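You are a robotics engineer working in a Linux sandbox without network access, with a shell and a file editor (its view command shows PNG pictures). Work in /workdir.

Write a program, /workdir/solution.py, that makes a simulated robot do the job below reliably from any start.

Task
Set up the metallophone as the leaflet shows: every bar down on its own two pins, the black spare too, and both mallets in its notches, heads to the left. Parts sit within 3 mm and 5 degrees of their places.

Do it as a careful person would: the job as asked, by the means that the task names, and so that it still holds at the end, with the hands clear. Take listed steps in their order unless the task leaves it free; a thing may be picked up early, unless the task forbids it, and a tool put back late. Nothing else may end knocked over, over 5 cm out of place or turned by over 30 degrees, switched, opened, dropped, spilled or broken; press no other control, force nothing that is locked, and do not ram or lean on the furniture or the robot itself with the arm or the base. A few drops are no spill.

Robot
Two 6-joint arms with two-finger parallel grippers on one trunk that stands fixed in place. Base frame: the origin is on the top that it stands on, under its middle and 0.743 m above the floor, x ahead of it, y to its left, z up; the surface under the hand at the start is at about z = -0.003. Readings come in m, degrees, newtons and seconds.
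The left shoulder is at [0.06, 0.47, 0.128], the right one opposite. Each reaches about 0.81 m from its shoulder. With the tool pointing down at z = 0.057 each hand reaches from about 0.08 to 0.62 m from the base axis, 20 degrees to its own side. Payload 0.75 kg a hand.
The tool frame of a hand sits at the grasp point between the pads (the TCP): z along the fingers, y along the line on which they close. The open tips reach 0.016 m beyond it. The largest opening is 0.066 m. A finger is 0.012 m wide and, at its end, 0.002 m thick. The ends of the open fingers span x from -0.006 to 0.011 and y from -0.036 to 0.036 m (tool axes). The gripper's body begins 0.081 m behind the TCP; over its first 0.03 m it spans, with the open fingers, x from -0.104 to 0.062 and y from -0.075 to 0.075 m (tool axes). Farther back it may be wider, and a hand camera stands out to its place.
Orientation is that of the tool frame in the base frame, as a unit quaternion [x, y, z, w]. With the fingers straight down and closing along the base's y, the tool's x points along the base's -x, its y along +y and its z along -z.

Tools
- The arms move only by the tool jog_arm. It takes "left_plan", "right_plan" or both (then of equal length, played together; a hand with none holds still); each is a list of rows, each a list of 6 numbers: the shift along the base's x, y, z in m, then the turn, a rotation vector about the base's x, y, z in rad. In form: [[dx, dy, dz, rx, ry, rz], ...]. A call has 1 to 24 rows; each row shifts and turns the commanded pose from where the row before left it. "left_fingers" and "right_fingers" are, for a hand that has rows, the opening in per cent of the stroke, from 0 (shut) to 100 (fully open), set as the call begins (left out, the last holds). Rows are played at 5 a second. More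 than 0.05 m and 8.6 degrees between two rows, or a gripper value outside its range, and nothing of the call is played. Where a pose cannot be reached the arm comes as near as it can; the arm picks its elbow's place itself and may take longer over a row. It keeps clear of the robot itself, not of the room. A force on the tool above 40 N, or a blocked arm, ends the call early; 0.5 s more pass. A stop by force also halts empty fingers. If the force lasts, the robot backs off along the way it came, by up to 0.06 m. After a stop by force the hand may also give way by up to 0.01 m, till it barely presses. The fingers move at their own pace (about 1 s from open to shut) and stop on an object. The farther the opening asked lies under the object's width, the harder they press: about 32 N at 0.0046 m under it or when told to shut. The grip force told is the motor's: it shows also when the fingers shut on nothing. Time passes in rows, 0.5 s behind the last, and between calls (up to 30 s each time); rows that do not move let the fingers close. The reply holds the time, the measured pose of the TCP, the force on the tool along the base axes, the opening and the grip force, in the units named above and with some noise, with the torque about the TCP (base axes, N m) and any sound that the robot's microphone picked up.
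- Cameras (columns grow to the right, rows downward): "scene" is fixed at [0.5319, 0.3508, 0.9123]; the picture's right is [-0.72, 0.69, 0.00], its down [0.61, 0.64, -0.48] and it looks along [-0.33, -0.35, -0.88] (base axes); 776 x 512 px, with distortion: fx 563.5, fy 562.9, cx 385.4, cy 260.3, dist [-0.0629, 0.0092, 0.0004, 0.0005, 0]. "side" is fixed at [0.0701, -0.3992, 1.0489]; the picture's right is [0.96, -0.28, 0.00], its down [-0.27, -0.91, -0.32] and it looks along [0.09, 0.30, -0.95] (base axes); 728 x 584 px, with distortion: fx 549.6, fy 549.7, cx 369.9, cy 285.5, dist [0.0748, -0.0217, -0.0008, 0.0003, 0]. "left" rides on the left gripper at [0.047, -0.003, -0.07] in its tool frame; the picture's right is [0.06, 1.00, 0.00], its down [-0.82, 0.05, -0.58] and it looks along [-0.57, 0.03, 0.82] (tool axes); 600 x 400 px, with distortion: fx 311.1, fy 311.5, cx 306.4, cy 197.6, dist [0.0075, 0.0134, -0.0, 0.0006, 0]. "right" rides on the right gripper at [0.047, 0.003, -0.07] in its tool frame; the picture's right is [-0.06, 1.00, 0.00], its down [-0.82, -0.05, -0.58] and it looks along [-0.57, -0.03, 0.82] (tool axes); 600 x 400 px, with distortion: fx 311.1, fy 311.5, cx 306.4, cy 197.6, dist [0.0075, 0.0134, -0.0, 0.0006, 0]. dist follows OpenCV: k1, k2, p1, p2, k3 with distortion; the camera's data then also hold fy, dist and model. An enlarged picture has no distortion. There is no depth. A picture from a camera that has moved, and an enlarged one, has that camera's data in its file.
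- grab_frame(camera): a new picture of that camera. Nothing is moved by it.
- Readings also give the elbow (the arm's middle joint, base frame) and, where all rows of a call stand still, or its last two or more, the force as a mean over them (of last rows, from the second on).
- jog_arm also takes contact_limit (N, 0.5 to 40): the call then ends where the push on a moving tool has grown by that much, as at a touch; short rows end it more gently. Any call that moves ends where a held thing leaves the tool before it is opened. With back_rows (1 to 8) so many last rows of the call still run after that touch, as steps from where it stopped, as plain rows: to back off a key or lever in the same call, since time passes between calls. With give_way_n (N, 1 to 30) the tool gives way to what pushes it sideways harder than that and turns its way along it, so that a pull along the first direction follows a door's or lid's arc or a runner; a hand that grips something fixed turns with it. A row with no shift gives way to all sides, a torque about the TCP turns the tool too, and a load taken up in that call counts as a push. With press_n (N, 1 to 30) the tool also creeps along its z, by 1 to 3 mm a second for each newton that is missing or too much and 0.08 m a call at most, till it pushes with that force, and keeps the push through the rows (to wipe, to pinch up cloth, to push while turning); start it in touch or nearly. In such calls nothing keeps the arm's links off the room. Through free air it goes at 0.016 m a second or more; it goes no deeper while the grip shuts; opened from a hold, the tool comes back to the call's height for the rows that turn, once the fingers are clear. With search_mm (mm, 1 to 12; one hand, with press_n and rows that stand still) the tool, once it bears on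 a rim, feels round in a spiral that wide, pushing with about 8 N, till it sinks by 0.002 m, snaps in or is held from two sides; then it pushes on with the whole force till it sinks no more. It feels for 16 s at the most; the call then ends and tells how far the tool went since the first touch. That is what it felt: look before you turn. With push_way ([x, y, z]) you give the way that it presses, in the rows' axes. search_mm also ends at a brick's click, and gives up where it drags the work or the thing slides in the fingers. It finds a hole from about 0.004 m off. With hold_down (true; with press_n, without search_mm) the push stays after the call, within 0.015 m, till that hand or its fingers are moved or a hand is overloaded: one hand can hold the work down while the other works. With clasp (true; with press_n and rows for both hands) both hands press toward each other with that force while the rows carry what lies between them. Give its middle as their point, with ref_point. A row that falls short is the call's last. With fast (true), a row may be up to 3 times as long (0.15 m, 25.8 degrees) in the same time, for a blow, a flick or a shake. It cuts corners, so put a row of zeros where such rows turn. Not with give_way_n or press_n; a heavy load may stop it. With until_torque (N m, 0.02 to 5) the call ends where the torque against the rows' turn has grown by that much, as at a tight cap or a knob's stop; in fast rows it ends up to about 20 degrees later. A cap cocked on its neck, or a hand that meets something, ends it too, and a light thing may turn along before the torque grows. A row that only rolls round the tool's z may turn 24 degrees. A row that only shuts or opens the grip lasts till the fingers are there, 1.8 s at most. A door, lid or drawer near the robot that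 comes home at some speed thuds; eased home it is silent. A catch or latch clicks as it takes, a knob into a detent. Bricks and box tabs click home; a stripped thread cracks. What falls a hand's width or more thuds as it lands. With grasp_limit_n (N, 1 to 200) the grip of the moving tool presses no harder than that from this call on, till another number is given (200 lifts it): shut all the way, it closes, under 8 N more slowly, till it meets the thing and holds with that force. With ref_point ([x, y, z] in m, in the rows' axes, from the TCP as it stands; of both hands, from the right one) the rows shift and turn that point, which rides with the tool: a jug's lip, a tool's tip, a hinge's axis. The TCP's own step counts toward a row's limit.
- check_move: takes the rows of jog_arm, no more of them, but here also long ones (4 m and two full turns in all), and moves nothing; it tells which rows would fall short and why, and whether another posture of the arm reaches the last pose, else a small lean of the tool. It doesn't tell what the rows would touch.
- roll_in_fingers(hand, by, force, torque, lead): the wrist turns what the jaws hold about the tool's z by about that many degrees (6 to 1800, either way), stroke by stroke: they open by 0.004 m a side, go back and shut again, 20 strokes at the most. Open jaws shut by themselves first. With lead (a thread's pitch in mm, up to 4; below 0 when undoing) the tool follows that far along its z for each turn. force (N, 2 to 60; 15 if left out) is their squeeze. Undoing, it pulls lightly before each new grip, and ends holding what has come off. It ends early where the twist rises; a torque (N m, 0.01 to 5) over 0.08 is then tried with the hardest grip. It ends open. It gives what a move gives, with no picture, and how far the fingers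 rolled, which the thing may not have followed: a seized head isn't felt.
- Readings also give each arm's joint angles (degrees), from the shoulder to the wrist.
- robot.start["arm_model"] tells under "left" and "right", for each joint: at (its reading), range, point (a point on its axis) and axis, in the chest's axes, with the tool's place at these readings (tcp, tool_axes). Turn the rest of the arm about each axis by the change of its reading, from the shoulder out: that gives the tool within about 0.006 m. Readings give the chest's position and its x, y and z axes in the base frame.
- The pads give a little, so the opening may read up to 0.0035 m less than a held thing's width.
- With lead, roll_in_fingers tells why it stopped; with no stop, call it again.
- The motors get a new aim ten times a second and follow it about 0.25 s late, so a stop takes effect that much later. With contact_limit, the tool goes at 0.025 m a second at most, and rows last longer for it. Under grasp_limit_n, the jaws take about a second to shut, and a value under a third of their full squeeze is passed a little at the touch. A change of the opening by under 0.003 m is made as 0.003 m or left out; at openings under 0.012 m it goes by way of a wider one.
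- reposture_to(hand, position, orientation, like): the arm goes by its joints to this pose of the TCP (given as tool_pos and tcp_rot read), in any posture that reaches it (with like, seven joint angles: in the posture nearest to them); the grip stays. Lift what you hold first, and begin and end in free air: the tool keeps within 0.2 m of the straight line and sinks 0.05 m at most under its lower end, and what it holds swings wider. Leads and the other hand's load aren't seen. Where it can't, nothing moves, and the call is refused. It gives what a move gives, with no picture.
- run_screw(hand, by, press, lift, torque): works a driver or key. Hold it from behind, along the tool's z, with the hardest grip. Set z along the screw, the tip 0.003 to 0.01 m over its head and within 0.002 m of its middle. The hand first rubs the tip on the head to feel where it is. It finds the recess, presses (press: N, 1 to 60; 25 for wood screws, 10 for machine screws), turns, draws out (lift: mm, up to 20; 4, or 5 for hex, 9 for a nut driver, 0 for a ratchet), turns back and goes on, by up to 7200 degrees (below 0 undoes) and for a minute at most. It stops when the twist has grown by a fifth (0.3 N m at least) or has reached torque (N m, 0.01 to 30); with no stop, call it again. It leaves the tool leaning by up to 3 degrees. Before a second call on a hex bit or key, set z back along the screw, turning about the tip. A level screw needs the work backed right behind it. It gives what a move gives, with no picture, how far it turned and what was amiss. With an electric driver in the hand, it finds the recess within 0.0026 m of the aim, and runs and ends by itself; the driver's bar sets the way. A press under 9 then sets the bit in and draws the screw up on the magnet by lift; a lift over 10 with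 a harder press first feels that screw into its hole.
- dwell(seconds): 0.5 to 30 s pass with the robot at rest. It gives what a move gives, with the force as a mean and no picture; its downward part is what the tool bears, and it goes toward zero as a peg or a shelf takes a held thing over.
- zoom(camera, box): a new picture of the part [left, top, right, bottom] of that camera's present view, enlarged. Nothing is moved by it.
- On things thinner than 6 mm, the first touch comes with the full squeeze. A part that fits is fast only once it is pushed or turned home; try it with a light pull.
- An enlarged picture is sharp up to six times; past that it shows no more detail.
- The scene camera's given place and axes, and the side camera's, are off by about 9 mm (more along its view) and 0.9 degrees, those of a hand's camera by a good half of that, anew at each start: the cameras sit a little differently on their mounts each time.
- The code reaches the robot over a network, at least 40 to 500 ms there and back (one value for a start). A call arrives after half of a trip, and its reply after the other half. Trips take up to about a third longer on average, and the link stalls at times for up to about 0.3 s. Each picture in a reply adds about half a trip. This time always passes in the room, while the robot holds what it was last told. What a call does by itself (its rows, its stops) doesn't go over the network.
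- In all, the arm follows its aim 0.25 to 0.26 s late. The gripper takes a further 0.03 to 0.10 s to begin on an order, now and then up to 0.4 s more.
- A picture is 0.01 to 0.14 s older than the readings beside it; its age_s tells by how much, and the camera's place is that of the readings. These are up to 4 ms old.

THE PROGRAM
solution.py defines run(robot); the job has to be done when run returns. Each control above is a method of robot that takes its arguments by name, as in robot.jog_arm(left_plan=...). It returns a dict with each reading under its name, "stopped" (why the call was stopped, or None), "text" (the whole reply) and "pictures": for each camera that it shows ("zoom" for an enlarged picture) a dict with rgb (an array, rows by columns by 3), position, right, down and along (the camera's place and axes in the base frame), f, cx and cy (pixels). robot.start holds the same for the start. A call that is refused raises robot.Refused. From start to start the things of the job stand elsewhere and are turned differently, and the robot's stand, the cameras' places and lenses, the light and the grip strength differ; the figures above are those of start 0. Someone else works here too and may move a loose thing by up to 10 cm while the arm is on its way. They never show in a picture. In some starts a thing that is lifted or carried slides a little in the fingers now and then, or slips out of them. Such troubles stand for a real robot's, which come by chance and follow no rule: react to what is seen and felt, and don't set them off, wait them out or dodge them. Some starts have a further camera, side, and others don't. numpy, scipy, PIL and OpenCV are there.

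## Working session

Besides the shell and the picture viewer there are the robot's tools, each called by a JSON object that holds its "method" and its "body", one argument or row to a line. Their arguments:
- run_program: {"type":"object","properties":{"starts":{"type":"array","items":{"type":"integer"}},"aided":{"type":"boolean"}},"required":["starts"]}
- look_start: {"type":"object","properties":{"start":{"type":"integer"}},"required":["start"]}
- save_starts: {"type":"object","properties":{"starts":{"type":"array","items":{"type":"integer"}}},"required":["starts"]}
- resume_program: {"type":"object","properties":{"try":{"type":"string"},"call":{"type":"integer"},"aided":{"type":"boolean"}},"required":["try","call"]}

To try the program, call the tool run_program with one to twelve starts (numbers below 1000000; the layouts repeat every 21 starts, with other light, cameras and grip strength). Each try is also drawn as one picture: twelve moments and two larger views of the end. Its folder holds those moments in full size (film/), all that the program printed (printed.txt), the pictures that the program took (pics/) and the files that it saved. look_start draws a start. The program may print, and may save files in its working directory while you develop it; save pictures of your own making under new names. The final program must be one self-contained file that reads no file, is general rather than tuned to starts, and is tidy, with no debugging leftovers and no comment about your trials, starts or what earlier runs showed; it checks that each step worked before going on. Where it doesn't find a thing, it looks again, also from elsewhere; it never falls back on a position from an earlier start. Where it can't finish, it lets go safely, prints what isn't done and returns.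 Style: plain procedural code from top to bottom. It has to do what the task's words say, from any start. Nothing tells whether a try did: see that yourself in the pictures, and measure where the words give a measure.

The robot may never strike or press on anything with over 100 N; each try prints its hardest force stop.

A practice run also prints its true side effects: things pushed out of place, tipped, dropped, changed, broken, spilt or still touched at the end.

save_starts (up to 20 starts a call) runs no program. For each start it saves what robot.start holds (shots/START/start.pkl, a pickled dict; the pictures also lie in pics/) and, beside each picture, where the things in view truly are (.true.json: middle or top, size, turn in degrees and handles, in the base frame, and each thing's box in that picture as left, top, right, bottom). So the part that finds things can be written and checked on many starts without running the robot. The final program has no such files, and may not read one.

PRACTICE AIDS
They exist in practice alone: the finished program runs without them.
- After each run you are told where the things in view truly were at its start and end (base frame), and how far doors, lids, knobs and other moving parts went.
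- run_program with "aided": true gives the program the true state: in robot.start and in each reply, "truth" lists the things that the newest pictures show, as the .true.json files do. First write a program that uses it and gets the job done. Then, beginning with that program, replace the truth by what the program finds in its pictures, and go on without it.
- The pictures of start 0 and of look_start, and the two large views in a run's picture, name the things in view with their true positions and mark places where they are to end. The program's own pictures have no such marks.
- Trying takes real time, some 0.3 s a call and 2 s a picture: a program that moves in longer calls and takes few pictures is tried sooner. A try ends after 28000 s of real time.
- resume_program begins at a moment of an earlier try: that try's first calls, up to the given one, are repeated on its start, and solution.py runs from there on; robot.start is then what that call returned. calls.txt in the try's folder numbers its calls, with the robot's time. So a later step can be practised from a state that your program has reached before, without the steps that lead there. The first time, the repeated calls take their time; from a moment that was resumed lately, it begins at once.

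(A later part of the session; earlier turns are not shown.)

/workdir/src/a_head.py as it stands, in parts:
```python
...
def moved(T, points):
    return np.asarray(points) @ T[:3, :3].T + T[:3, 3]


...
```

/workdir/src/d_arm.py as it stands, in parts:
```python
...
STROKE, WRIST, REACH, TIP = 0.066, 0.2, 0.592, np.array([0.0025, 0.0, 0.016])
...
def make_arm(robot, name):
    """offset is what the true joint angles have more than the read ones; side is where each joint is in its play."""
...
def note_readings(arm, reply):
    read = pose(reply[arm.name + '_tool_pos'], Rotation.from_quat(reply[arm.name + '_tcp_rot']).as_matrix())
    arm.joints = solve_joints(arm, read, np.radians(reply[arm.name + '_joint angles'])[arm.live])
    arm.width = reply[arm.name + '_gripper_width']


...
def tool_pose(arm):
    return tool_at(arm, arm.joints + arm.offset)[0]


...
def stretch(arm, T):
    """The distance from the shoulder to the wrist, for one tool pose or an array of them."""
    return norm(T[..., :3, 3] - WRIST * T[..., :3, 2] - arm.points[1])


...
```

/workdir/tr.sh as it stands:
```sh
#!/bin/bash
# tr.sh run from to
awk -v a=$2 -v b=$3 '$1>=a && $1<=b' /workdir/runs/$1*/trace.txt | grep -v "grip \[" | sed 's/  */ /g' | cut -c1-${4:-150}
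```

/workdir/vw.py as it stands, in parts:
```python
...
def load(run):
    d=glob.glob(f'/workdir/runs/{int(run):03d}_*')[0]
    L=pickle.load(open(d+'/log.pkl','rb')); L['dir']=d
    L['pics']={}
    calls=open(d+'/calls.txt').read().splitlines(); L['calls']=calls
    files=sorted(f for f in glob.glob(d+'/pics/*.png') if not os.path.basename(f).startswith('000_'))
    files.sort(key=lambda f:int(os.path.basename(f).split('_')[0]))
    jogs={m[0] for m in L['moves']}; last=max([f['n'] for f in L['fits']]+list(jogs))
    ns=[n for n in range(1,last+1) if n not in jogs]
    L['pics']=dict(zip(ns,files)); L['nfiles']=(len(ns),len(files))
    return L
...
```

```bash
cd /workdir && cat dev.py && sed -i "s|    d=glob.glob(f'/workdir/runs/{int(run):03d}_\*')\[0\]|    run=str(run); a,_,b=run.partition(':'); d=sorted(glob.glob(f'/workdir/runs/{int(a):03d}_'+('start'+b if b else '*')))[0]|" vw.py && head -4 vw.py && ./tr.sh 016_start0 155 200 170
```

```text
import glob,json,sys,time,pickle,os
from PIL import Image
for f in sorted(glob.glob('/workdir/src/[a-y]_*.py')): exec(compile(open(f).read(),f,'exec'),globals())
np.set_printoptions(suppress=True,linewidth=170,precision=3)
def loadpic(p):
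    p=p[:-4] if p.endswith('.png') else p
    j=json.load(open(p+'.json')); j['rgb']=np.array(Image.open(p+'.png').convert('RGB')); return j
def draw(view,fits,scale=2,gain=1.3,label=None):
    im=cv2.resize(np.clip(view.rgb*float(gain),0,255).astype(np.uint8),None,fx=scale,fy=scale,interpolation=cv2.INTER_CUBIC)
    cs,_=cv2.findContours(cv2.resize(view.hidden,None,fx=scale,fy=scale,interpolation=cv2.INTER_NEAREST),cv2.RETR_LIST,cv2.CHAIN_APPROX_NONE)
    cv2.drawContours(im,cs,-1,(90,90,255),1)
    for f in fits:
        if not hasattr(f,'edges'): continue
        for u,g,pl in zip(f.edges.pixels,f.good,f.edges.plain):
            c=((0,255,255) if pl else (0,255,0)) if g>0.4 else ((255,160,255) if pl else (255,0,0))
            cv2.circle(im,tuple(np.round(((u+0.5)*scale-0.5)*4).astype(int)),4,c,-1,cv2.LINE_AA,2)
    if label: cv2.putText(im,label,(4,14),0,0.5,(255,255,255),1,cv2.LINE_AA)
    return im
def sheet(ims,cols=2,out='/workdir/m0.png'):
    h=max(i.shape[0] for i in ims);w=max(i.shape[1] for i in ims)
    W=np.zeros((h*((len(ims)+cols-1)//cols),w*cols,3),np.uint8)
    for k,i in enumerate(ims): W[(k//cols)*h:(k//cols)*h+i.shape[0],(k%cols)*w:(k%cols)*w+i.shape[1]]=i
    Image.fromarray(W).save(out)
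from dev import *
def load(run):
    run=str(run); a,_,b=run.partition(':'); d=sorted(glob.glob(f'/workdir/runs/{int(a):03d}_'+('start'+b if b else '*')))[0]
    L=pickle.load(open(d+'/log.pkl','rb')); L['dir']=d
 155 406.0 go l [263.9 235.1 26.7] left [-4.3 1. -3.7] [ 0.5 0.8 -0. ] w 39.8
 156 406.0 fit#105 yellow sup 0.93 n 243 off 0.3 [-0.1 0.5 0.3] [-0.1 -0.1 0. ] 0.9 0.9 1.0
 156 406.0 tip [ -4.3 -16.9 -8.8] True
 157 409.0 go l [263.7 235.6 27.1] left [ 2. -0.5 3.1] [ 0. -0.4 -0.4] w 39.8
 158 409.0 fit#106 yellow sup 0.75 n 189 off 1.4 [ 0.7 -2.1 2.9] [-1.8 -0.1 0.3] 0.8 1.0 0.3
 158 409.0 fit#107 yellow sup 0.87 n 210 off 0.3 [-0.1 -0.4 -0.7] [ 0.2 -0.3 -0. ] 0.9 0.9 1.0
 158 409.0 tip [ 2.3 -18.6 -0.7] True
 160 413.3 go l [266.2 234.7 52.6] left [ 0.4 0.8 -0.6] [ 0.2 -0. -0.1] w 18.9
 161 415.4 !! stopped in row 4 (left hand): the held thing left the tool; the commanded pose is now the measured one time: 415.4 | left_tool_pos: [0.2755, 0.2391, 0.1115]
 161 415.4 SETBACK the left arm was stopped: stopped in row 4 (left hand): the held thing left the tool; the commanded pose is now the measured one
 161 415.4 advance ======== long yellow bar
 161 415.4 plan left cost 2.5 way -1 place -18 open 40 lean 0 seat
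 161 415.4 inspect
 162 417.5 travel l [267.5 225.6 104. ] left [-1.2 1.6 -2.3] [ 0.6 0.4 -0.2] w 66.0
 163 417.5 misfit 304.36 [-33.2 -33.2]
 163 417.5 spot h 12 l-yellow:0.77 l-purple:0.65 s-orange:0.55
 163 417.5 fit#108 yellow sup 0.70 n 112 off 1.3 [ 1.1 -0.5 4.7] [-2.9 -0.9 -1.4] 0.8 0.5 0.5
 163 417.5 spot h 21 l-yellow:0.59 s-orange:0.56 l-purple:0.51
 163 417.5 fit#109 yellow sup 0.75 n 123 off 2.4 [-0.3 4.9 4. ] [-7.1 -0.6 -0.2] 0.8 0.8 0.5
 163 417.5 fit#110 purple sup 0.87 n 117 off 1.9 [ 1.7 6.9 -6.3] [-1.8 0. -1.5] 0.9 0.8 0.8
 163 417.5 misfit 289.39 [-14.7 -25.6]
 163 417.5 at [267.9 240.8 25. ] yaw -3.1 tilt -7.1 
 163 417.5 plan left cost 1.7 way 1 place 18 open 33 lean 0 seat
 163 417.5 take
 165 429.0 travel l [268.9 257.6 104.2] left [ 1.7 -0.1 2.1] [-0.2 -0.4 0.8] w 66.0
 166 432.8 down l [268.9 257.6 53.5] left [-1.2 -1.8 -0.7] [ 0.1 -0. -0.7] w 33.0
 167 432.8 fit#111 yellow sup 0.93 n 186 off 6.4 [ -2.1 2.6 -14. ] [ 5. 1.1 -0.4] 0.9 1.0 0.9
 167 432.8 fit#112 yellow sup 0.92 n 190 off 2.9 [-1.9 4.6 -8.7] [ 8.3 -0.2 -0.5] 1.0 1.0 0.7
 167 432.8 tip [ 0.6 12.8 20.7] True
 168 436.8 go l [267.2 259.7 27.6] left [0.3 0.7 0.1] [-0.2 0.2 0.3] w 33.0
 169 436.8 fit#113 yellow sup 0.89 n 221 off 0.4 [ 0.2 0.2 -0.1] [-0.7 0.1 -0.1] 0.9 1.0 0.8
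 169 436.8 tip [-0.1 19. -4.3] True
 171 441.1 go l [267.5 260.1 49.7] left [-0.4 0.9 -0.6] [ 0.4 -0.2 0.2] w 18.9
 172 443.3 go l [267.1 261. 103.9] left [-0. -1.7 -0.6] [-0.4 0.4 -0.6] w 18.9
 172 443.3 deliver
 173 448.7 travel l [323.9 9.4 106.7] left [-1.3 1.8 -2.9] [0.3 0.5 0.3] w 18.9
 174 448.7 fit#114 yellow sup 0.92 n 200 off 1.0 [-0.1 -1.4 -0.9] [-0.9 -0. -0.2] 0.9 1.0 1.0
 174 448.7 fit#115 frame sup 0.82 n 190 off 0.8 [-0.1 -1.7 1.7] [-0.1 -0.3 0.1] 
 174 448.7 seat_load
 175 453.5 down l [325.2 9.2 77.7] left [-0.6 -0.4 -0. ] [-0.6 0.1 -0.1] w 18.9
 176 453.5 fit#116 yellow sup 0.81 n 176 off 0.7 [-0.2 0.1 0.5] [ 0.5 -0. 0.2] 0.8 1.0 0.9
 176 453.5 fit#117 frame sup 0.65 n 137 off 0.3 [ 0.1 -0.6 0.1] [ 0.1 -0. -0. ] 
 176 453.5 fit#118 frame sup 0.65 n 137 off 0.1 [ 0.1 -0.6 0.1] [ 0.1 0. -0.1] 
 176 453.5 misfit 0.48 [19.5 20.3]
 177 458.4 go l [325.2 9. 65.6] left [-1.1 0.1 0.9] [-0.4 -0. -0.2] w 18.9
 178 458.4 fit#119 yellow sup 0.74 n 157 off 0.5 [-0.1 0.1 0.3] [0.2 0. 0.1] 0.7 1.0 0.6
 178 458.4 fit#120 yellow sup 0.79 n 160 off 0.7 [ 0.1 -0.7 -1.4] [-0.8 0. -0.4] 0.8 0.8 0.9
 178 458.4 fit#121 frame sup 0.62 n 137 off 0.2 [-0.3 0.2 0.1] [ 0.1 -0. -0. ] 
 178 458.4 fit#122 frame sup 0.62 n 137 off 0.0 [-0.3 0.2 0.1] [ 0.1 -0. -0. ] 
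 178 458.4 misfit 0.63 [8.6 9.2]
 179 462.2 go l [324.4 9.1 56.8] left [-0.5 -0.7 2.3] [-0.1 0.3 0.1] w 18.9
 179 462.2 slip_in True
 179 462.2 let_go
 181 466.0 go l [322.8 9.1 74.5] left [ 0.9 -1.4 2. ] [-0.4 -0.1 -0.1] w 24.8
 182 467.2 go l [323.7 7.6 104. ] left [ 0.3 -0.4 0.2] [ 0. -0. 0.2] w 24.8
 182 467.2 inspect
 183 469.1 travel l [334.7 7.7 108.6] left [ 1.3 3.4 -0. ] [ 0. -0.1 0.2] w 65.5
 184 469.1 fit#123 frame sup 0.70 n 230 off 0.4 [1.2 1. 0.3] [ 0.1 -0.2 0.1] 
 184 469.1 misfit 1.26 [1.8 2. ]
 184 469.1 fit#124 yellow sup 0.90 n 144 off 1.8 [ 0. -0.6 1.4] [ 1. -0.2 -0.2] 1.0 0.6 0.6
 184 469.1 misfit 0.61 [0.6 2.1]
 184 469.1 at [307.9 10.9 46.6] yaw -95.5 tilt 1.0 SEATED
 184 469.1 advance ======== long green bar
 184 469.1 plan right cost 3.0 way -1 place -18 open 40 lean 0 seat
 184 469.1 inspect
 186 479.4 travel l [310. 470.2 220. ] left [-3.2 -1. 0.6] [0.4 0.9 0.1] w 65.5
 188 486.4 travel r [ 469.8 -410.3 104. ] left [ 0.6 2.9 -2.4] [ 0.2 0.2 -0. ] w 65.5
 189 486.4 misfit 462.71 [-31.2 -31.2]
 189 486.4 spot h 14 s-green:0.82 s-red:0.47 s-orange:0.41 l-green:0.40 s-blue:0.37 s-yellow:0.36
 189 486.4 fit#125 green sup 0.69 n 81 off 3.2 [0.6 4.4 6.1] [-4.6 0. -4.3] 0.7 0.6
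 189 486.4 spot h 23 s-green:0.62 s-yellow:0.40 s-blue:0.37 l-blue:0.36 s-orange:0.31
 189 486.4 spot h 5 s-green:0.97 s-red:0.63 l-green:0.48 l-blue:0.42 s-yellow:0.36 s-orange:0.33
 189 486.4 fit#126 green sup 0.52 n 79 off 1.5 [ 2.1 -3.1 7.1] [-3.5 0.5 0.8] 0.5 0.6 0.8
 189 486.4 spot h 3 s-green:0.95 s-red:0.58 l-green:0.48 l-blue:0.41 s-yellow:0.36 s-orange:0.34
 189 486.4 fit#127 green sup 0.52 n 79 off 1.4 [ 0.2 -4.5 8.6] [-3.3 0.5 0.9] 0.4 0.6 0.9
 189 486.4 spot h 34 s-green:0.50 s-yellow:0.38 s-orange:0.35 l-blue:0.36 s-blue:0.35
 189 486.4 spot h 52 s-orange:0.50 s-yellow:0.36
 189 486.4 fit#128 green sup 0.66 n 105 off 1.7 [-8.2 1.9 6.3] [-7.9 1.2 -1.4] 0.7 0.6 0.7
 189 486.4 fit#129 green sup 0.84 n 110 off 1.7 [ 3.3 4.8 -9.1] [-1.3 0.5 1.1] 0.9 0.7 0.8
 189 486.4 misfit 463.74 [-21.7 -28.4]
 189 486.4 at [ 466.5 -425. 20.1] yaw -156.7 tilt -4.6 
 189 486.4 plan right cost 1.6 way 1 place 18 open 33 lean 0 seat
 189 486.4 take
 190 493.1 down r [ 472.9 -440.1 49.4] left [ 1.8 2.5 -0.7] [-0. 0.2 0.4] w 32.5
 191 493.1 fit#130 green sup 0.41 n 84 off 2.0 [ 1. -1.1 -5. ] [ 2. -0. 0.3] 0.5 0.6 0.0
 191 493.1 fit#131 green sup 0.48 n 101 off 2.6 [ 1.3 -7.7 -3.6] [11.1 0. -0.4] 0.5 0.5 0.2
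 191 493.1 tip [-2.4 14.9 13.4] False
 191 493.1 SETBACK the long green bar is not seen under the hand
 191 493.1 advance ======== long green bar
 191 493.1 plan right cost 1.6 way 1 place 18 open 33 lean 0 seat
 191 493.1 inspect
 192 496.3 go r [ 474.4 -437.6 104.1] left [-1.2 -1.1 -2.1] [-0.2 0.6 -0.2] w 32.5
 193 498.3 travel r [ 477.7 -451.1 104.1] left [ 0.9 -1.3 0.5] [ 0. 0.1 -0.4] w 65.5
 194 498.3 misfit 463.74 [-21.7 -28.4]
 194 498.3 spot h 20 s-green:0.69 l-green:0.54 s-red:0.51 s-orange:0.42 s-yellow:0.37
 194 498.3 fit#132 green sup 0.63 n 89 off 1.7 [ 0.8 4.4 -8.9] [-3.3 0.9 -0.3] 0.7 0.3 0.6
 194 498.3 spot h 29 s-green:0.60 s-red:0.40 s-orange:0.34 l-green:0.33 s-yellow:0.38
 194 498.3 fit#133 green sup 0.61 n 89 off 2.3 [ -0. -5.2 -11.6] [ 5.9 -0.5 -0.3] 0.7 0.5 0.3
 194 498.3 spot h 11 s-green:0.82 l-green:0.77 s-red:0.72 s-yellow:0.39 s-orange:0.35
 194 498.3 fit#134 green sup 0.57 n 79 off 1.1 [ 1.4 3.8 -5.1] [-1.1 0.9 0.3] 0.5 0.8 0.6
 194 498.3 spot h 3 s-green:0.94 l-green:0.84 s-red:0.75 s-orange:0.36
 194 498.3 fit#135 green sup 0.57 n 79 off 0.7 [ 1. -1. 2.1] [-0.7 0.9 0.3] 0.5 0.8 0.7
 194 498.3 spot h 34 s-green:0.55 s-orange:0.43 s-yellow:0.41
 194 498.3 spot h 52 s-yellow:0.46 s-orange:0.39
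 194 498.3 fit#136 green sup 0.50 n 77 off 4.9 [ 0.6 -38.2 -1.5] [10.6 -2.5 0. ] 0.5 0.5 0.4
 194 498.3 fit#137 green sup 0.79 n 85 off 1.0 [ 0.8 1.9 -0.8] [-0.4 0.7 -1.2] 0.8 0.9 0.6
 194 498.3 fit#138 red sup 0.61 n 77 off 1.3 [ 1.8 -6.1 8. ] [-2.6 1.1 -0.2] 0.6 0.4 0.9
 194 498.3 misfit 451.81 [-39.5 -40.6]
 194 498.3 at [ 446.8 -379. 5.1] yaw 22.9 tilt -0.7 
 194 498.3 plan right cost 2.6 way -1 place -18 open 33 lean 0 seat
 194 498.3 take
 195 503.8 travel r [ 452.7 -393.1 104. ] left [2.5 0.1 2.2] [ 0.3 -0.6 0.1] w 65.5
 196 507.8 down r [ 452.7 -393.1 35.8] left [-0.6 -0.1 -1.2] [ 0.1 -0.2 -0.2] w 32.5
 197 507.8 fit#139 green sup 0.77 n 172 off 2.0 [-2.6 -3. 4.5] [-0.4 0.9 0.3] 0.8 0.8 0.9
 197 507.8 tip [ 2.1 -15.4 8.6] True
 198 511.1 go r [ 451.5 -396.8 21.4] left [ 0.5 -0.7 1. ] [0. 0.2 0.2] w 32.5
 199 511.1 fit#140 green sup 0.89 n 218 off 0.6 [-0.2 0.5 0.1] [0.2 1.1 0. ] 0.9 1.0 1.0
 199 511.1 tip [ 0.4 -19.4 -3.5] True
```

```bash
cd /workdir && python3 vw.py 16:0 2 1.5 126 130 135 137
```

```text
(184, 184)
```

View /workdir/m0.png

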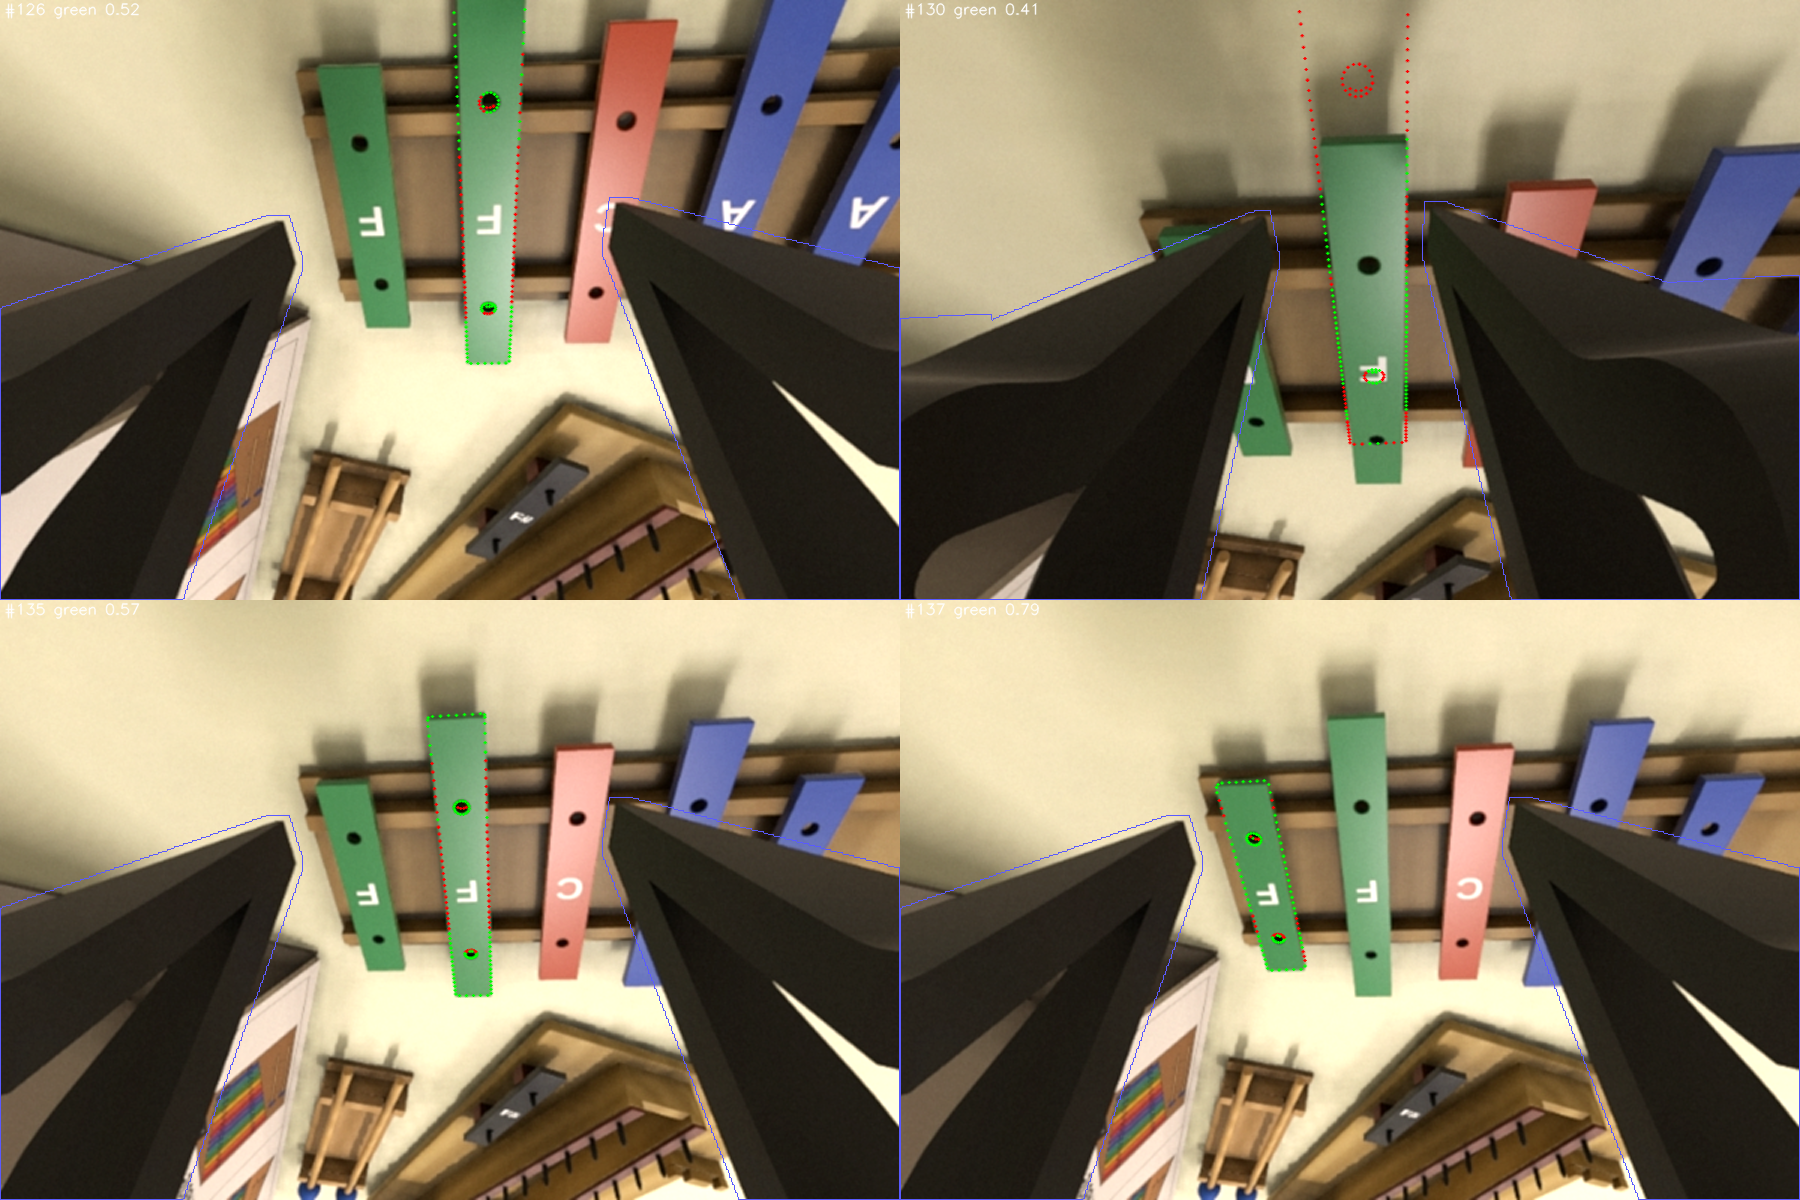

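```bash
cd /workdir && python3 vw.py 16:0 2 1.5 192+193 232+233 330+331 424
```

```text
(184, 184)
```

View /workdir/m0.png

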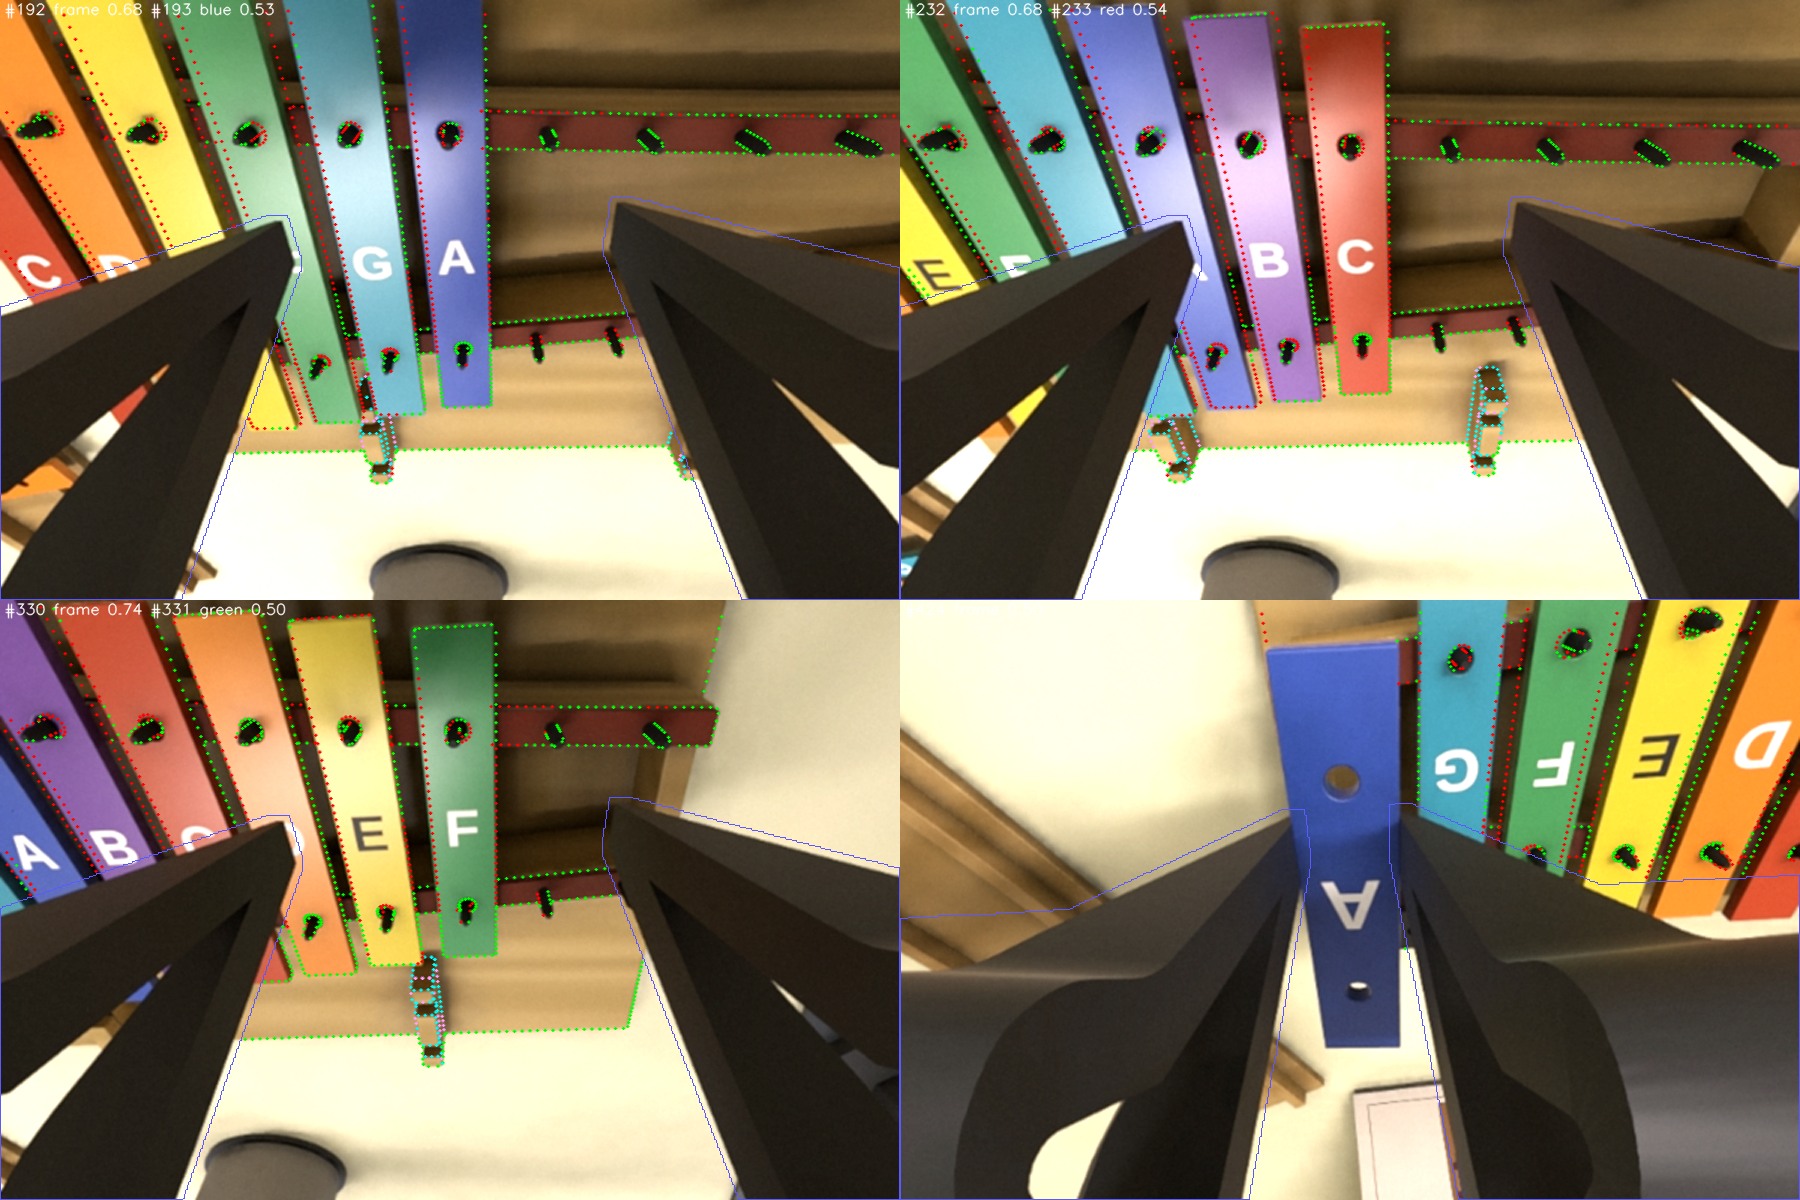

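```bash
cd /workdir && grep -h -B1 SEATED runs/016_start*/trace.txt runs/015*/trace.txt | grep -v "^--" | sed 's/  */ /g' | paste - - | cut -c1-130; grep -n "SETBACK" runs/016_start1/trace.txt | sed 's/  */ /g' | cut -c1-120
```

```text
 75 204.6 misfit 0.62 [0.1 0.2]	 75 204.6 at [ 364.3 -215.8 25.2] yaw 174.6 tilt 0.1 SEATED
 104 268.0 misfit 0.98 [0.4 1. ]	 104 268.0 at [313.9 63.7 45.9] yaw -95.2 tilt 0.4 SEATED
 144 369.8 misfit 0.21 [0.9 1.7]	 144 369.8 at [311.2 37.7 46.5] yaw -95.4 tilt 0.5 SEATED
 184 469.1 misfit 0.61 [0.6 2.1]	 184 469.1 at [307.9 10.9 46.6] yaw -95.5 tilt 1.0 SEATED
 219 553.9 misfit 0.95 [0.2 0.3]	 219 553.9 at [305.1 -16.4 45.5] yaw -95.3 tilt 0.1 SEATED
 246 615.3 misfit 0.22 [0.9 2. ]	 246 615.3 at [303.5 -42.8 46.7] yaw -95.4 tilt 0.8 SEATED
 279 713.9 misfit 0.95 [0.7 0.8]	 279 713.9 at [301.7 -70.4 46. ] yaw -95.1 tilt 0.1 SEATED
 306 779.7 misfit 0.59 [0.8 0.4]	 306 779.7 at [298.5 -97.2 45.8] yaw -95.5 tilt -0.3 SEATED
 338 869.2 misfit 0.63 [ 1.3 -0.3]	 338 869.2 at [ 296.6 -123.6 45.7] yaw -95.0 tilt -1.3 SEATED
 383 998.5 misfit 0.61 [1.1 3.3]	 383 998.5 at [ 293.5 -150.1 47.4] yaw -95.0 tilt 1.9 SEATED
 410 1071.6 misfit 1.09 [0.6 3.4]	 410 1071.6 at [ 291.9 -176.8 47.2] yaw -95.4 tilt 2.5 SEATED
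 505 1321.5 misfit 1.54 [0.5 0.8]	 505 1321.5 at [ 289.2 -205.3 45.9] yaw -95.9 tilt 0.4 SEATED
 534 1394.9 misfit 0.41 [1. 0.6]	 534 1394.9 at [ 286.3 -231. 46. ] yaw -95.7 tilt -0.4 SEATED
 38 80.6 misfit 1.13 [-0.4 -0.1]	 38 80.6 at [140.6 89.6 24.8] yaw 11.8 tilt 0.3 SEATED
 86 194.4 misfit 1.25 [0.4 1.5]	 86 194.4 at [ 270.7 -165.1 46.2] yaw 101.5 tilt 0.7 SEATED
 171 397.3 misfit 0.25 [ 0.1 -0. ]	 171 397.3 at [ 265.4 -137.6 45.2] yaw 101.4 tilt -0.1 SEATED
 223 534.5 misfit 0.51 [0.1 1. ]	 223 534.5 at [ 259.7 -110.8 45.7] yaw 101.6 tilt 0.6 SEATED
 248 588.7 misfit 0.66 [1.3 0.2]	 248 588.7 at [255.1 -84.8 45.9] yaw 101.5 tilt -0.7 SEATED
 279 665.9 misfit 1.12 [1.2 0.5]	 279 665.9 at [248.1 -57.8 46. ] yaw 101.8 tilt -0.5 SEATED
 306 727.3 misfit 1.30 [1.2 0.4]	 306 727.3 at [243.2 -30.6 46. ] yaw 101.7 tilt -0.6 SEATED
 337 801.9 misfit 1.03 [0.6 0.3]	 337 801.9 at [237.1 -5.4 45.6] yaw 102.0 tilt -0.3 SEATED
 362 855.2 misfit 1.05 [-0.2 -0.6]	 362 855.2 at [232.6 22.1 44.8] yaw 101.7 tilt -0.3 SEATED
 390 925.3 misfit 1.67 [0.3 0. ]	 390 925.3 at [226.1 48.6 45.4] yaw 101.5 tilt -0.2 SEATED
336: 141 318.4 SETBACK the long orange bar is not where it was seen
934: 414 963.4 SETBACK the fingers did not get hold of the short yellow bar
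980: 438 1004.3 SETBACK the fingers did not get hold of the short yellow bar
1039: 461 1029.6 SETBACK the fingers did not get hold of the short yellow bar
1085: 485 1066.7 SETBACK the fingers did not get hold of the short yellow bar
1133: 508 1092.6 SETBACK the fingers did not get hold of the short yellow bar
1186: 533 1137.2 SETBACK the fingers did not get hold of the short yellow bar
1220: 551 1169.4 SETBACK the fingers did not get hold of the short yellow bar
1275: 574 1202.0 SETBACK the fingers did not get hold of the short yellow bargrep: runs/015*/trace.txt: No such file or directory
```

```bash
cd /workdir && ./tr.sh 016_start1 391 438 150
```

```text
 392 934.9 travel l [309.9 470.1 220. ] left [-3.1 -0.8 0. ] [ 0.5 0.9 -0.2] w 66.0
 393 939.5 travel r [ 182.4 -359.9 104. ] left [3.2 2. 7. ] [ 0.1 -1. -0.2] w 66.0
 394 939.5 misfit 500.52 [-42.2 -42.2]
 394 939.5 spot h 3 s-yellow:0.68
 394 939.5 fit#278 yellow sup 0.81 n 117 off 2.8 [ 3.9 9.7 15.3] [ 1.5 0.6 -1.4] 0.9 0.4 0.6
 394 939.5 misfit 500.84 [-27.7 -26.1]
 394 939.5 at [ 192. -387.6 18.3] yaw 15.4 tilt 1.5 
 394 939.5 plan right cost 3.4 way 1 place 12 open 40 lean 0 seat
 394 939.5 take
 395 941.5 !! None time: 941.5 | left_tool_pos: [0.3124, 0.4829, 0.2236] | left_tcp_rot: [0.026, 0.999, 0.037, -0.028] | left_force: [-2.0, -0.5, -3.7
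 395 941.5 down r [ 189.5 -378.8 49. ] left [ 1.8 7.3 29.2] [-0.4 -1.3 -0.9] w 39.9
 396 941.5 fit#279 yellow sup 0.80 n 134 off 0.7 [1.2 0.8 0.5] [ 0.5 0. -0.1] 0.9 0.6 0.6
 396 941.5 tip [ 2.9 19.4 42.8] True
 397 945.4 down r [ 190.5 -377.8 49.6] left [2.6 0.2 9.3] [ 0.2 -0.2 -0.6] w 39.9
 398 945.4 fit#280 yellow sup 0.79 n 150 off 0.4 [ 0.6 -0. -0.8] [-0.2 0.1 0. ] 0.9 0.5 0.7
 398 945.4 tip [ 2.3 12.7 24.7] True
 399 947.5 !! None time: 947.5 | left_tool_pos: [0.3124, 0.4829, 0.2236] | left_tcp_rot: [0.026, 0.999, 0.037, -0.028] | left_force: [-2.6, 0.3, -4.0]
 399 947.5 down r [ 191. -377.6 48.7] left [ 2.6 -1.2 10.6] [-0.1 -0.7 -0.6] w 39.9
 400 947.5 fit#281 yellow sup 0.80 n 150 off 0.1 [-0.1 -0.1 0.3] [ 0. -0.1 -0. ] 0.9 0.5 0.7
 400 947.5 tip [ 2.6 11.4 25. ] True
 401 949.7 !! None time: 949.7 | left_tool_pos: [0.3124, 0.4829, 0.2236] | left_tcp_rot: [0.026, 0.999, 0.037, -0.028] | left_force: [-2.2, -0.6, -4.4
 401 949.7 down r [ 191. -377.6 49. ] left [ 1.2 -0.9 9.7] [-0.2 -0.2 -0.9] w 39.9
 402 949.7 fit#282 yellow sup 0.80 n 151 off 0.2 [-0.2 0. 0.1] [ 0.2 -0.2 -0. ] 0.9 0.5 0.7
 402 949.7 tip [ 1.3 11.9 24.2] True
 403 953.6 down r [ 190.8 -377.7 49.1] left [2.2 0.7 9.3] [ 0.3 -0.2 -0.3] w 39.9
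 404 953.6 fit#283 yellow sup 0.81 n 154 off 0.2 [ 0.3 -0.2 -0.1] [-0.1 -0.2 0. ] 0.9 0.6 0.7
 404 953.6 tip [ 2.3 13.2 24. ] True
 405 955.7 !! None time: 955.7 | left_tool_pos: [0.3124, 0.4829, 0.2236] | left_tcp_rot: [0.026, 0.999, 0.037, -0.028] | left_force: [-2.4, 0.0, -4.3]
 405 955.7 down r [ 191.2 -377.8 49. ] left [ 1.9 -0.7 9.6] [ 0.2 -0.2 -0.6] w 39.9
 406 955.7 fit#284 yellow sup 0.77 n 145 off 0.2 [-0.3 -0. -0.2] [-0.2 0.2 0. ] 0.9 0.5 0.6
 406 955.7 tip [ 2. 12.1 24.2] True
 407 957.0 !! None time: 957.0 | left_tool_pos: [0.3124, 0.4829, 0.2236] | left_tcp_rot: [0.026, 0.999, 0.037, -0.028] | left_force: [-1.7, -1.3, -4.2
 407 957.0 go r [ 190.9 -377.8 29.8] left [ 2.1 -0.7 28.7] [ 0.4 -0.1 -0.6] w 39.9
 408 957.0 fit#285 yellow sup 0.82 n 153 off 0.1 [0. 0. 0.1] [ 0.2 0. -0. ] 0.9 0.5 0.7
 408 957.0 tip [ 1.9 12.1 24. ] True
 409 958.4 !! None time: 958.4 | left_tool_pos: [0.3124, 0.4829, 0.2236] | left_tcp_rot: [0.026, 0.999, 0.037, -0.028] | left_force: [-1.5, -0.9, -3.9
 409 958.4 go r [ 190.9 -377.8 29.9] left [ 2. -0.7 28.5] [ 0.2 -0.2 -0.6] w 39.9
 410 958.4 fit#286 yellow sup 0.80 n 151 off 0.0 [0. 0. 0.] [-0. 0. 0.] 0.9 0.5 0.7
 410 958.4 tip [ 1.9 12.1 23.9] True
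 411 959.7 !! None time: 959.7 | left_tool_pos: [0.3124, 0.4829, 0.2236] | left_tcp_rot: [0.026, 0.999, 0.037, -0.028] | left_force: [-3.0, -0.3, -4.1
 411 959.7 go r [ 190.9 -377.8 29.9] left [ 2. -0.7 28.5] [ 0.3 -0.1 -0.6] w 39.9
 412 959.7 fit#287 yellow sup 0.80 n 149 off 0.1 [-0. 0. -0.] [-0.1 0.2 0. ] 0.9 0.4 0.7
 412 959.7 tip [ 1.9 12. 24. ] True
 414 963.4 SETBACK the fingers did not get hold of the short yellow bar
 414 963.4 advance ======== short yellow bar
 414 963.4 plan right cost 4.1 way -1 place -6 open 40 lean 0 seat
 414 963.4 inspect
 415 965.5 go r [ 192.4 -378.3 103.9] left [-0.4 -0.9 1.5] [-0. -0.5 -0.1] w 39.9
 417 974.9 travel r [ 197.5 -401.9 104.1] left [ 1. -1. 1.3] [ 0.4 -0.8 -0.1] w 66.0
 418 974.9 misfit 499.68 [-28.1 -26.1]
 418 974.9 spot h 18 s-yellow:0.56 s-blue:0.46
 418 974.9 fit#288 yellow sup 0.77 n 113 off 1.6 [-1. -1.5 8.4] [-6. 0.4 -0.8] 0.8 0.9 0.4
 418 974.9 misfit 501.09 [-15.5 -22. ]
 418 974.9 at [ 191.5 -387.9 26.5] yaw 15.1 tilt -6.0 
 418 974.9 plan right cost 4.1 way -1 place 0 open 40 lean 0 seat
 418 974.9 take
 419 976.6 !! None time: 976.6 | left_tool_pos: [0.3124, 0.4829, 0.2237] | left_tcp_rot: [0.026, 0.999, 0.037, -0.028] | left_force: [-1.8, -0.8, -2.7
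 419 976.6 down r [ 190.5 -384.4 56.7] left [ 6.4 -7.5 29.7] [ 4.1 0.5 -0.5] w 39.9
 420 976.6 fit#289 yellow sup 0.68 n 109 off 0.9 [ 0.5 1.6 -2.4] [-0.1 0.3 -0.1] 0.8 0.6 0.3
 420 976.6 fit#290 yellow sup 0.69 n 108 off 0.4 [ 0.5 0.5 -2.2] [ 0.9 0.1 -0. ] 0.8 0.5 0.5
 420 976.6 tip [ 3.8 -12.3 45.2] True
 421 980.8 down r [ 191. -384.1 54.5] left [0.1 0.6 8.1] [ 0.3 -0.1 0.2] w 39.9
 422 980.8 fit#291 yellow sup 0.70 n 114 off 0.7 [ 0.3 1. -2.1] [ 0.3 0.3 -0.3] 0.8 0.9 0.3
 422 980.8 fit#292 yellow sup 0.86 n 132 off 0.6 [ 0.4 -0.5 -2.3] [ 2. 0. -0.1] 0.8 0.5 1.0
 422 980.8 tip [ 0. -0.9 25.1] True
 423 984.9 down r [ 191.6 -385.1 52.3] left [0.9 1.5 9.8] [ 0.3 -0.6 0.1] w 39.9
 424 984.9 fit#293 yellow sup 0.87 n 127 off 0.4 [-0.2 -0.3 -0.2] [0.3 0.7 0. ] 0.9 0.9
 424 984.9 tip [ 1.6 -0.2 24.2] True
 425 988.9 down r [ 191.6 -385.5 52.1] left [1.7 0.9 8.9] [ 0.4 -0.1 -0.2] w 39.9
 426 988.9 fit#294 yellow sup 0.87 n 132 off 0.3 [0.3 0.3 0. ] [0.2 0.2 0. ] 0.8 1.0 0.9
 426 988.9 tip [ 1.7 -1.1 23.5] True
 427 992.8 down r [ 191.8 -385.3 52.2] left [1.7 1.5 9.3] [ 0.6 -0.4 -0.1] w 39.9
 428 992.8 fit#295 yellow sup 0.86 n 125 off 0.4 [-0.2 -0.3 0.2] [-0. 0.6 0. ] 0.8 1.0
 428 992.8 tip [ 2.2 -0.1 23.7] True
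 429 996.7 down r [ 191.7 -385.6 52.4] left [1.7 0.2 9.5] [ 0.1 -0.6 -0.1] w 39.9
 430 996.7 fit#296 yellow sup 0.86 n 135 off 0.2 [ 0.1 0.3 -0.4] [ 0.1 0.1 -0. ] 0.8 0.8 1.0
 430 996.7 tip [ 1.6 -1.9 24.5] True
 431 998.0 !! None time: 998.0 | left_tool_pos: [0.3124, 0.4829, 0.2237] | left_tcp_rot: [0.026, 0.999, 0.037, -0.028] | left_force: [-2.9, -1.1, -3.4
 431 998.0 go r [ 191.7 -385.3 33. ] left [ 1.6 -0. 28.9] [ 0. -0.6 -0.1] w 39.9
 432 998.0 fit#297 yellow sup 0.87 n 136 off 0.1 [-0. -0.1 0.1] [0. 0.2 0. ] 0.8 0.8 1.0
 432 998.0 tip [ 1.6 -1.8 24.4] True
 433 999.3 !! None time: 999.3 | left_tool_pos: [0.3124, 0.4829, 0.2237] | left_tcp_rot: [0.026, 0.999, 0.037, -0.028] | left_force: [-2.8, -0.6, -3.2
 433 999.3 go r [ 191.7 -385.4 33.1] left [ 1.6 0. 28.8] [-0. -0.6 -0.1] w 39.9
 434 999.3 fit#298 yellow sup 0.84 n 131 off 0.1 [ 0. 0.1 -0.1] [-0. 0.2 -0. ] 0.8 0.6 1.0
 434 999.3 tip [ 1.6 -1.9 24.5] True
 435 1000.6 !! None time: 1000.6 | left_tool_pos: [0.3124, 0.4829, 0.2237] | left_tcp_rot: [0.026, 0.999, 0.037, -0.028] | left_force: [-2.2, -0.2, -3
 435 1000.6 go r [ 191.7 -385.3 33. ] left [ 1.7 -0.1 28.9] [ 0. -0.6 -0.1] w 39.9
 436 1000.6 fit#299 yellow sup 0.87 n 136 off 0.1 [ 0. -0.1 0.1] [ 0. 0.1 -0. ] 0.8 1.0 0.9
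 436 1000.6 tip [ 1.6 -1.9 24.5] True
 438 1004.3 SETBACK the fingers did not get hold of the short yellow bar
 438 1004.3 advance ======== short yellow bar
 438 1004.3 plan right cost 5.0 way -1 place -12 open 40 lean 10 seat
 438 1004.3 inspect
```

```bash
cd /workdir && cat > t30.py <<'E'
from vw import *
L=load('16:1')
for n,kw,out in L['moves']:
    if n in (393,395,397,407,419,421,431): print(n,out['stopped'],out['right_tool_pos'],out['right_joint angles'],out['right_elbow'],len(kw['right_plan']))
st=pickle.load(open('shots/1/start.pkl','rb')); print(st['arm_model']['right'])
E
python3 t30.py; sed -n 395,398p runs/016_start1/calls.txt | cut -c1-400; grep -c '!!' runs/016_start*/trace.txt
```

```text
393 None [0.1918, -0.3607, 0.1057] [42.4, -33.4, 0.0, 144.1, -2.5, 67.6, 116.9] [-0.025, -0.5482, 0.411] 20
395 None [0.1963, -0.375, 0.0732] [36.6, -31.5, 0.0, 149.8, -1.6, 59.4, 109.7] [-0.0251, -0.5329, 0.4151] 16
397 None [0.1972, -0.3816, 0.0539] [32.2, -28.9, 0.0, 152.5, 0.6, 54.7, 103.8] [-0.019, -0.5199, 0.419] 15
407 None [0.197, -0.3826, 0.0534] [32.1, -28.9, 0.0, 152.6, 0.5, 54.6, 103.9] [-0.0192, -0.5189, 0.4191] 9
419 None [0.2019, -0.3956, 0.0814] [32.4, -33.0, 0.0, 148.9, -4.2, 63.1, -73.6] [-0.0361, -0.5309, 0.4121] 15
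421 None [0.1958, -0.3865, 0.0579] [39.2, -28.5, 0.0, 151.6, -7.2, 57.9, -65.6] [-0.0101, -0.5269, 0.4201] 15
431 None [0.1978, -0.3887, 0.0572] [35.9, -29.3, 0.0, 152.0, -5.1, 56.8, -69.7] [-0.017, -0.5262, 0.419] 9
{'at': [57.01, 50.26, 0.0, 13.71, 0.05, 117.55, 56.42], 'range': [[-175.0, 175.0], [-104.0, 70.0], [0.0, 0.0], [2.0, 178.0], [-175.0, 175.0], [-105.0, 126.0], [-175.0, 175.0]], 'point': [[0.06, -0.47, -0.048], [0.06, -0.47, 0.0], [0.06, -0.47, 0.0], [0.2064, -0.2446, 0.146], [0.3042, -0.0938, 0.2338], [0.3531, -0.0185, 0.2777], [0.3516, -0.0208, 0.173]], 'axis': [[0.0, 0.0, 1.0], [-0.8387, 0.5445, 0.0], [0.0, 0.0, 0.0], [-0.8387, 0.5445, 0.0], [0.4893, 0.7537, 0.4388], [-0.839, 0.5442, 0.0008], [-0.0152, -0.0219, -0.9996]], 'slides': [False, False, False, False, False, False, False], 'tcp': [0.3502, -0.0228, 0.078], 'tool_axes': [[-0.9998, -0.0097, 0.0146], [-0.01, 0.9997, -0.0217], [-0.0144, -0.0219, -0.9997]]}
395 941.5 s jog_arm
396 941.5 s grab_frame
397 945.4 s jog_arm
398 945.5 s grab_frame
runs/016_start0/trace.txt:2
runs/016_start1/trace.txt:48
```

```bash
cd /workdir && cat > t30.py <<'E'
from vw import *
L=load('16:1')
class R: pass
r=R(); r.start=pickle.load(open('shots/1/start.pkl','rb'))
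arm=make_arm(r,'right')
for n,kw,out in L['moves']:
    if n in (393,395,397,407,419,421,431,461,485,508,533,551,574,458,482,505,530,548,571):
        if 'right_plan' not in kw: continue
        note_readings(arm,out); T=tool_pose(arm)
        print(n,out['right_joint angles'],'stretch %.4f'%stretch(arm,T), 'wrist',moved(T,(0,0,-WRIST))-arm.points[1], T[:3,3])
E
python3 t30.py; grep '!!' runs/016_start1/trace.txt | head -1 | cut -c1-600; ls runs/016_start1/; grep -n "out of reach\|keeps" runs/016_start1/printed.txt | head -3
```

```text
393 [42.4, -33.4, 0.0, 144.1, -2.5, 67.6, 116.9] stretch 0.2422 wrist [0.122 0.111 0.177] [ 0.192 -0.361  0.106]
395 [36.6, -31.5, 0.0, 149.8, -1.6, 59.4, 109.7] stretch 0.2145 wrist [0.127 0.094 0.145] [ 0.196 -0.375  0.073]
397 [32.2, -28.9, 0.0, 152.5, 0.6, 54.7, 103.8] stretch 0.2012 wrist [0.133 0.084 0.126] [ 0.197 -0.382  0.054]
407 [32.1, -28.9, 0.0, 152.6, 0.5, 54.6, 103.9] stretch 0.2004 wrist [0.132 0.083 0.125] [ 0.197 -0.383  0.053]
419 [32.4, -33.0, 0.0, 148.9, -4.2, 63.1, -73.6] stretch 0.2186 wrist [0.132 0.083 0.153] [ 0.202 -0.396  0.081]
421 [39.2, -28.5, 0.0, 151.6, -7.2, 57.9, -65.6] stretch 0.2058 wrist [0.124 0.101 0.129] [ 0.196 -0.386  0.058]
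431 [35.9, -29.3, 0.0, 152.0, -5.1, 56.8, -69.7] stretch 0.2031 wrist [0.127 0.092 0.129] [ 0.198 -0.389  0.057]
458 [41.5, -26.3, 0.0, 151.7, -12.5, 58.1, -59.6] stretch 0.2047 wrist [0.123 0.109 0.122] [ 0.201 -0.395  0.054]
461 [41.5, -26.1, 0.0, 151.7, -12.6, 58.1, -59.6] stretch 0.2048 wrist [0.124 0.109 0.121] [ 0.201 -0.395  0.053]
482 [32.5, -28.7, 0.0, 152.6, 0.3, 54.6, 104.1] stretch 0.2004 wrist [0.132 0.084 0.125] [ 0.196 -0.382  0.053]
485 [32.6, -28.7, 0.0, 152.6, 0.3, 54.5, 104.1] stretch 0.2001 wrist [0.132 0.084 0.124] [ 0.196 -0.382  0.052]
505 [27.8, -29.7, 0.0, 153.0, 0.4, 55.4, 99.6] stretch 0.1983 wrist [0.136 0.072 0.125] [ 0.199 -0.395  0.053]
508 [27.8, -29.7, 0.0, 153.0, 0.4, 55.4, 99.6] stretch 0.1983 wrist [0.136 0.072 0.125] [ 0.199 -0.395  0.053]
530 [31.9, -30.1, 0.0, 152.8, -6.4, 57.1, -73.3] stretch 0.1997 wrist [0.13  0.081 0.128] [ 0.201 -0.404  0.057]
533 [31.7, -30.0, 0.0, 152.8, -6.4, 57.1, -73.3] stretch 0.1996 wrist [0.131 0.081 0.128] [ 0.201 -0.404  0.056]
548 [38.0, -27.3, 0.0, 152.1, -11.9, 57.8, -63.6] stretch 0.2030 wrist [0.127 0.099 0.123] [ 0.204 -0.402  0.054]
551 [38.0, -27.1, 0.0, 152.1, -11.9, 57.8, -63.5] stretch 0.2031 wrist [0.128 0.1   0.122] [ 0.203 -0.402  0.054]
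571 [35.6, -29.0, 0.0, 152.2, -4.8, 56.5, -70.0] stretch 0.2028 wrist [0.128 0.092 0.128] [ 0.198 -0.388  0.056]
574 [35.7, -28.7, 0.0, 152.2, -4.8, 56.4, -70.0] stretch 0.2026 wrist [0.128 0.092 0.127] [ 0.198 -0.388  0.055]
 395  941.5    !! None time: 941.5 | left_tool_pos: [0.3124, 0.4829, 0.2236] | left_tcp_rot: [0.026, 0.999, 0.037, -0.028] | left_force: [-2.0, -0.5, -3.7] | left_torque: [-0.08, -0.05, -0.09] | left_gripper_width: 0.066 | left_grip_force: 0.1 | left_joint angles: [0.5, -18.2, 0.0, 109.9, -4.3, 91.4, -2.6] | left_elbow: [0.023, 0.47, 0.4
calls.txt
film
film.png
log.pkl
pics
printed.txt
solution.py
trace.txt
```

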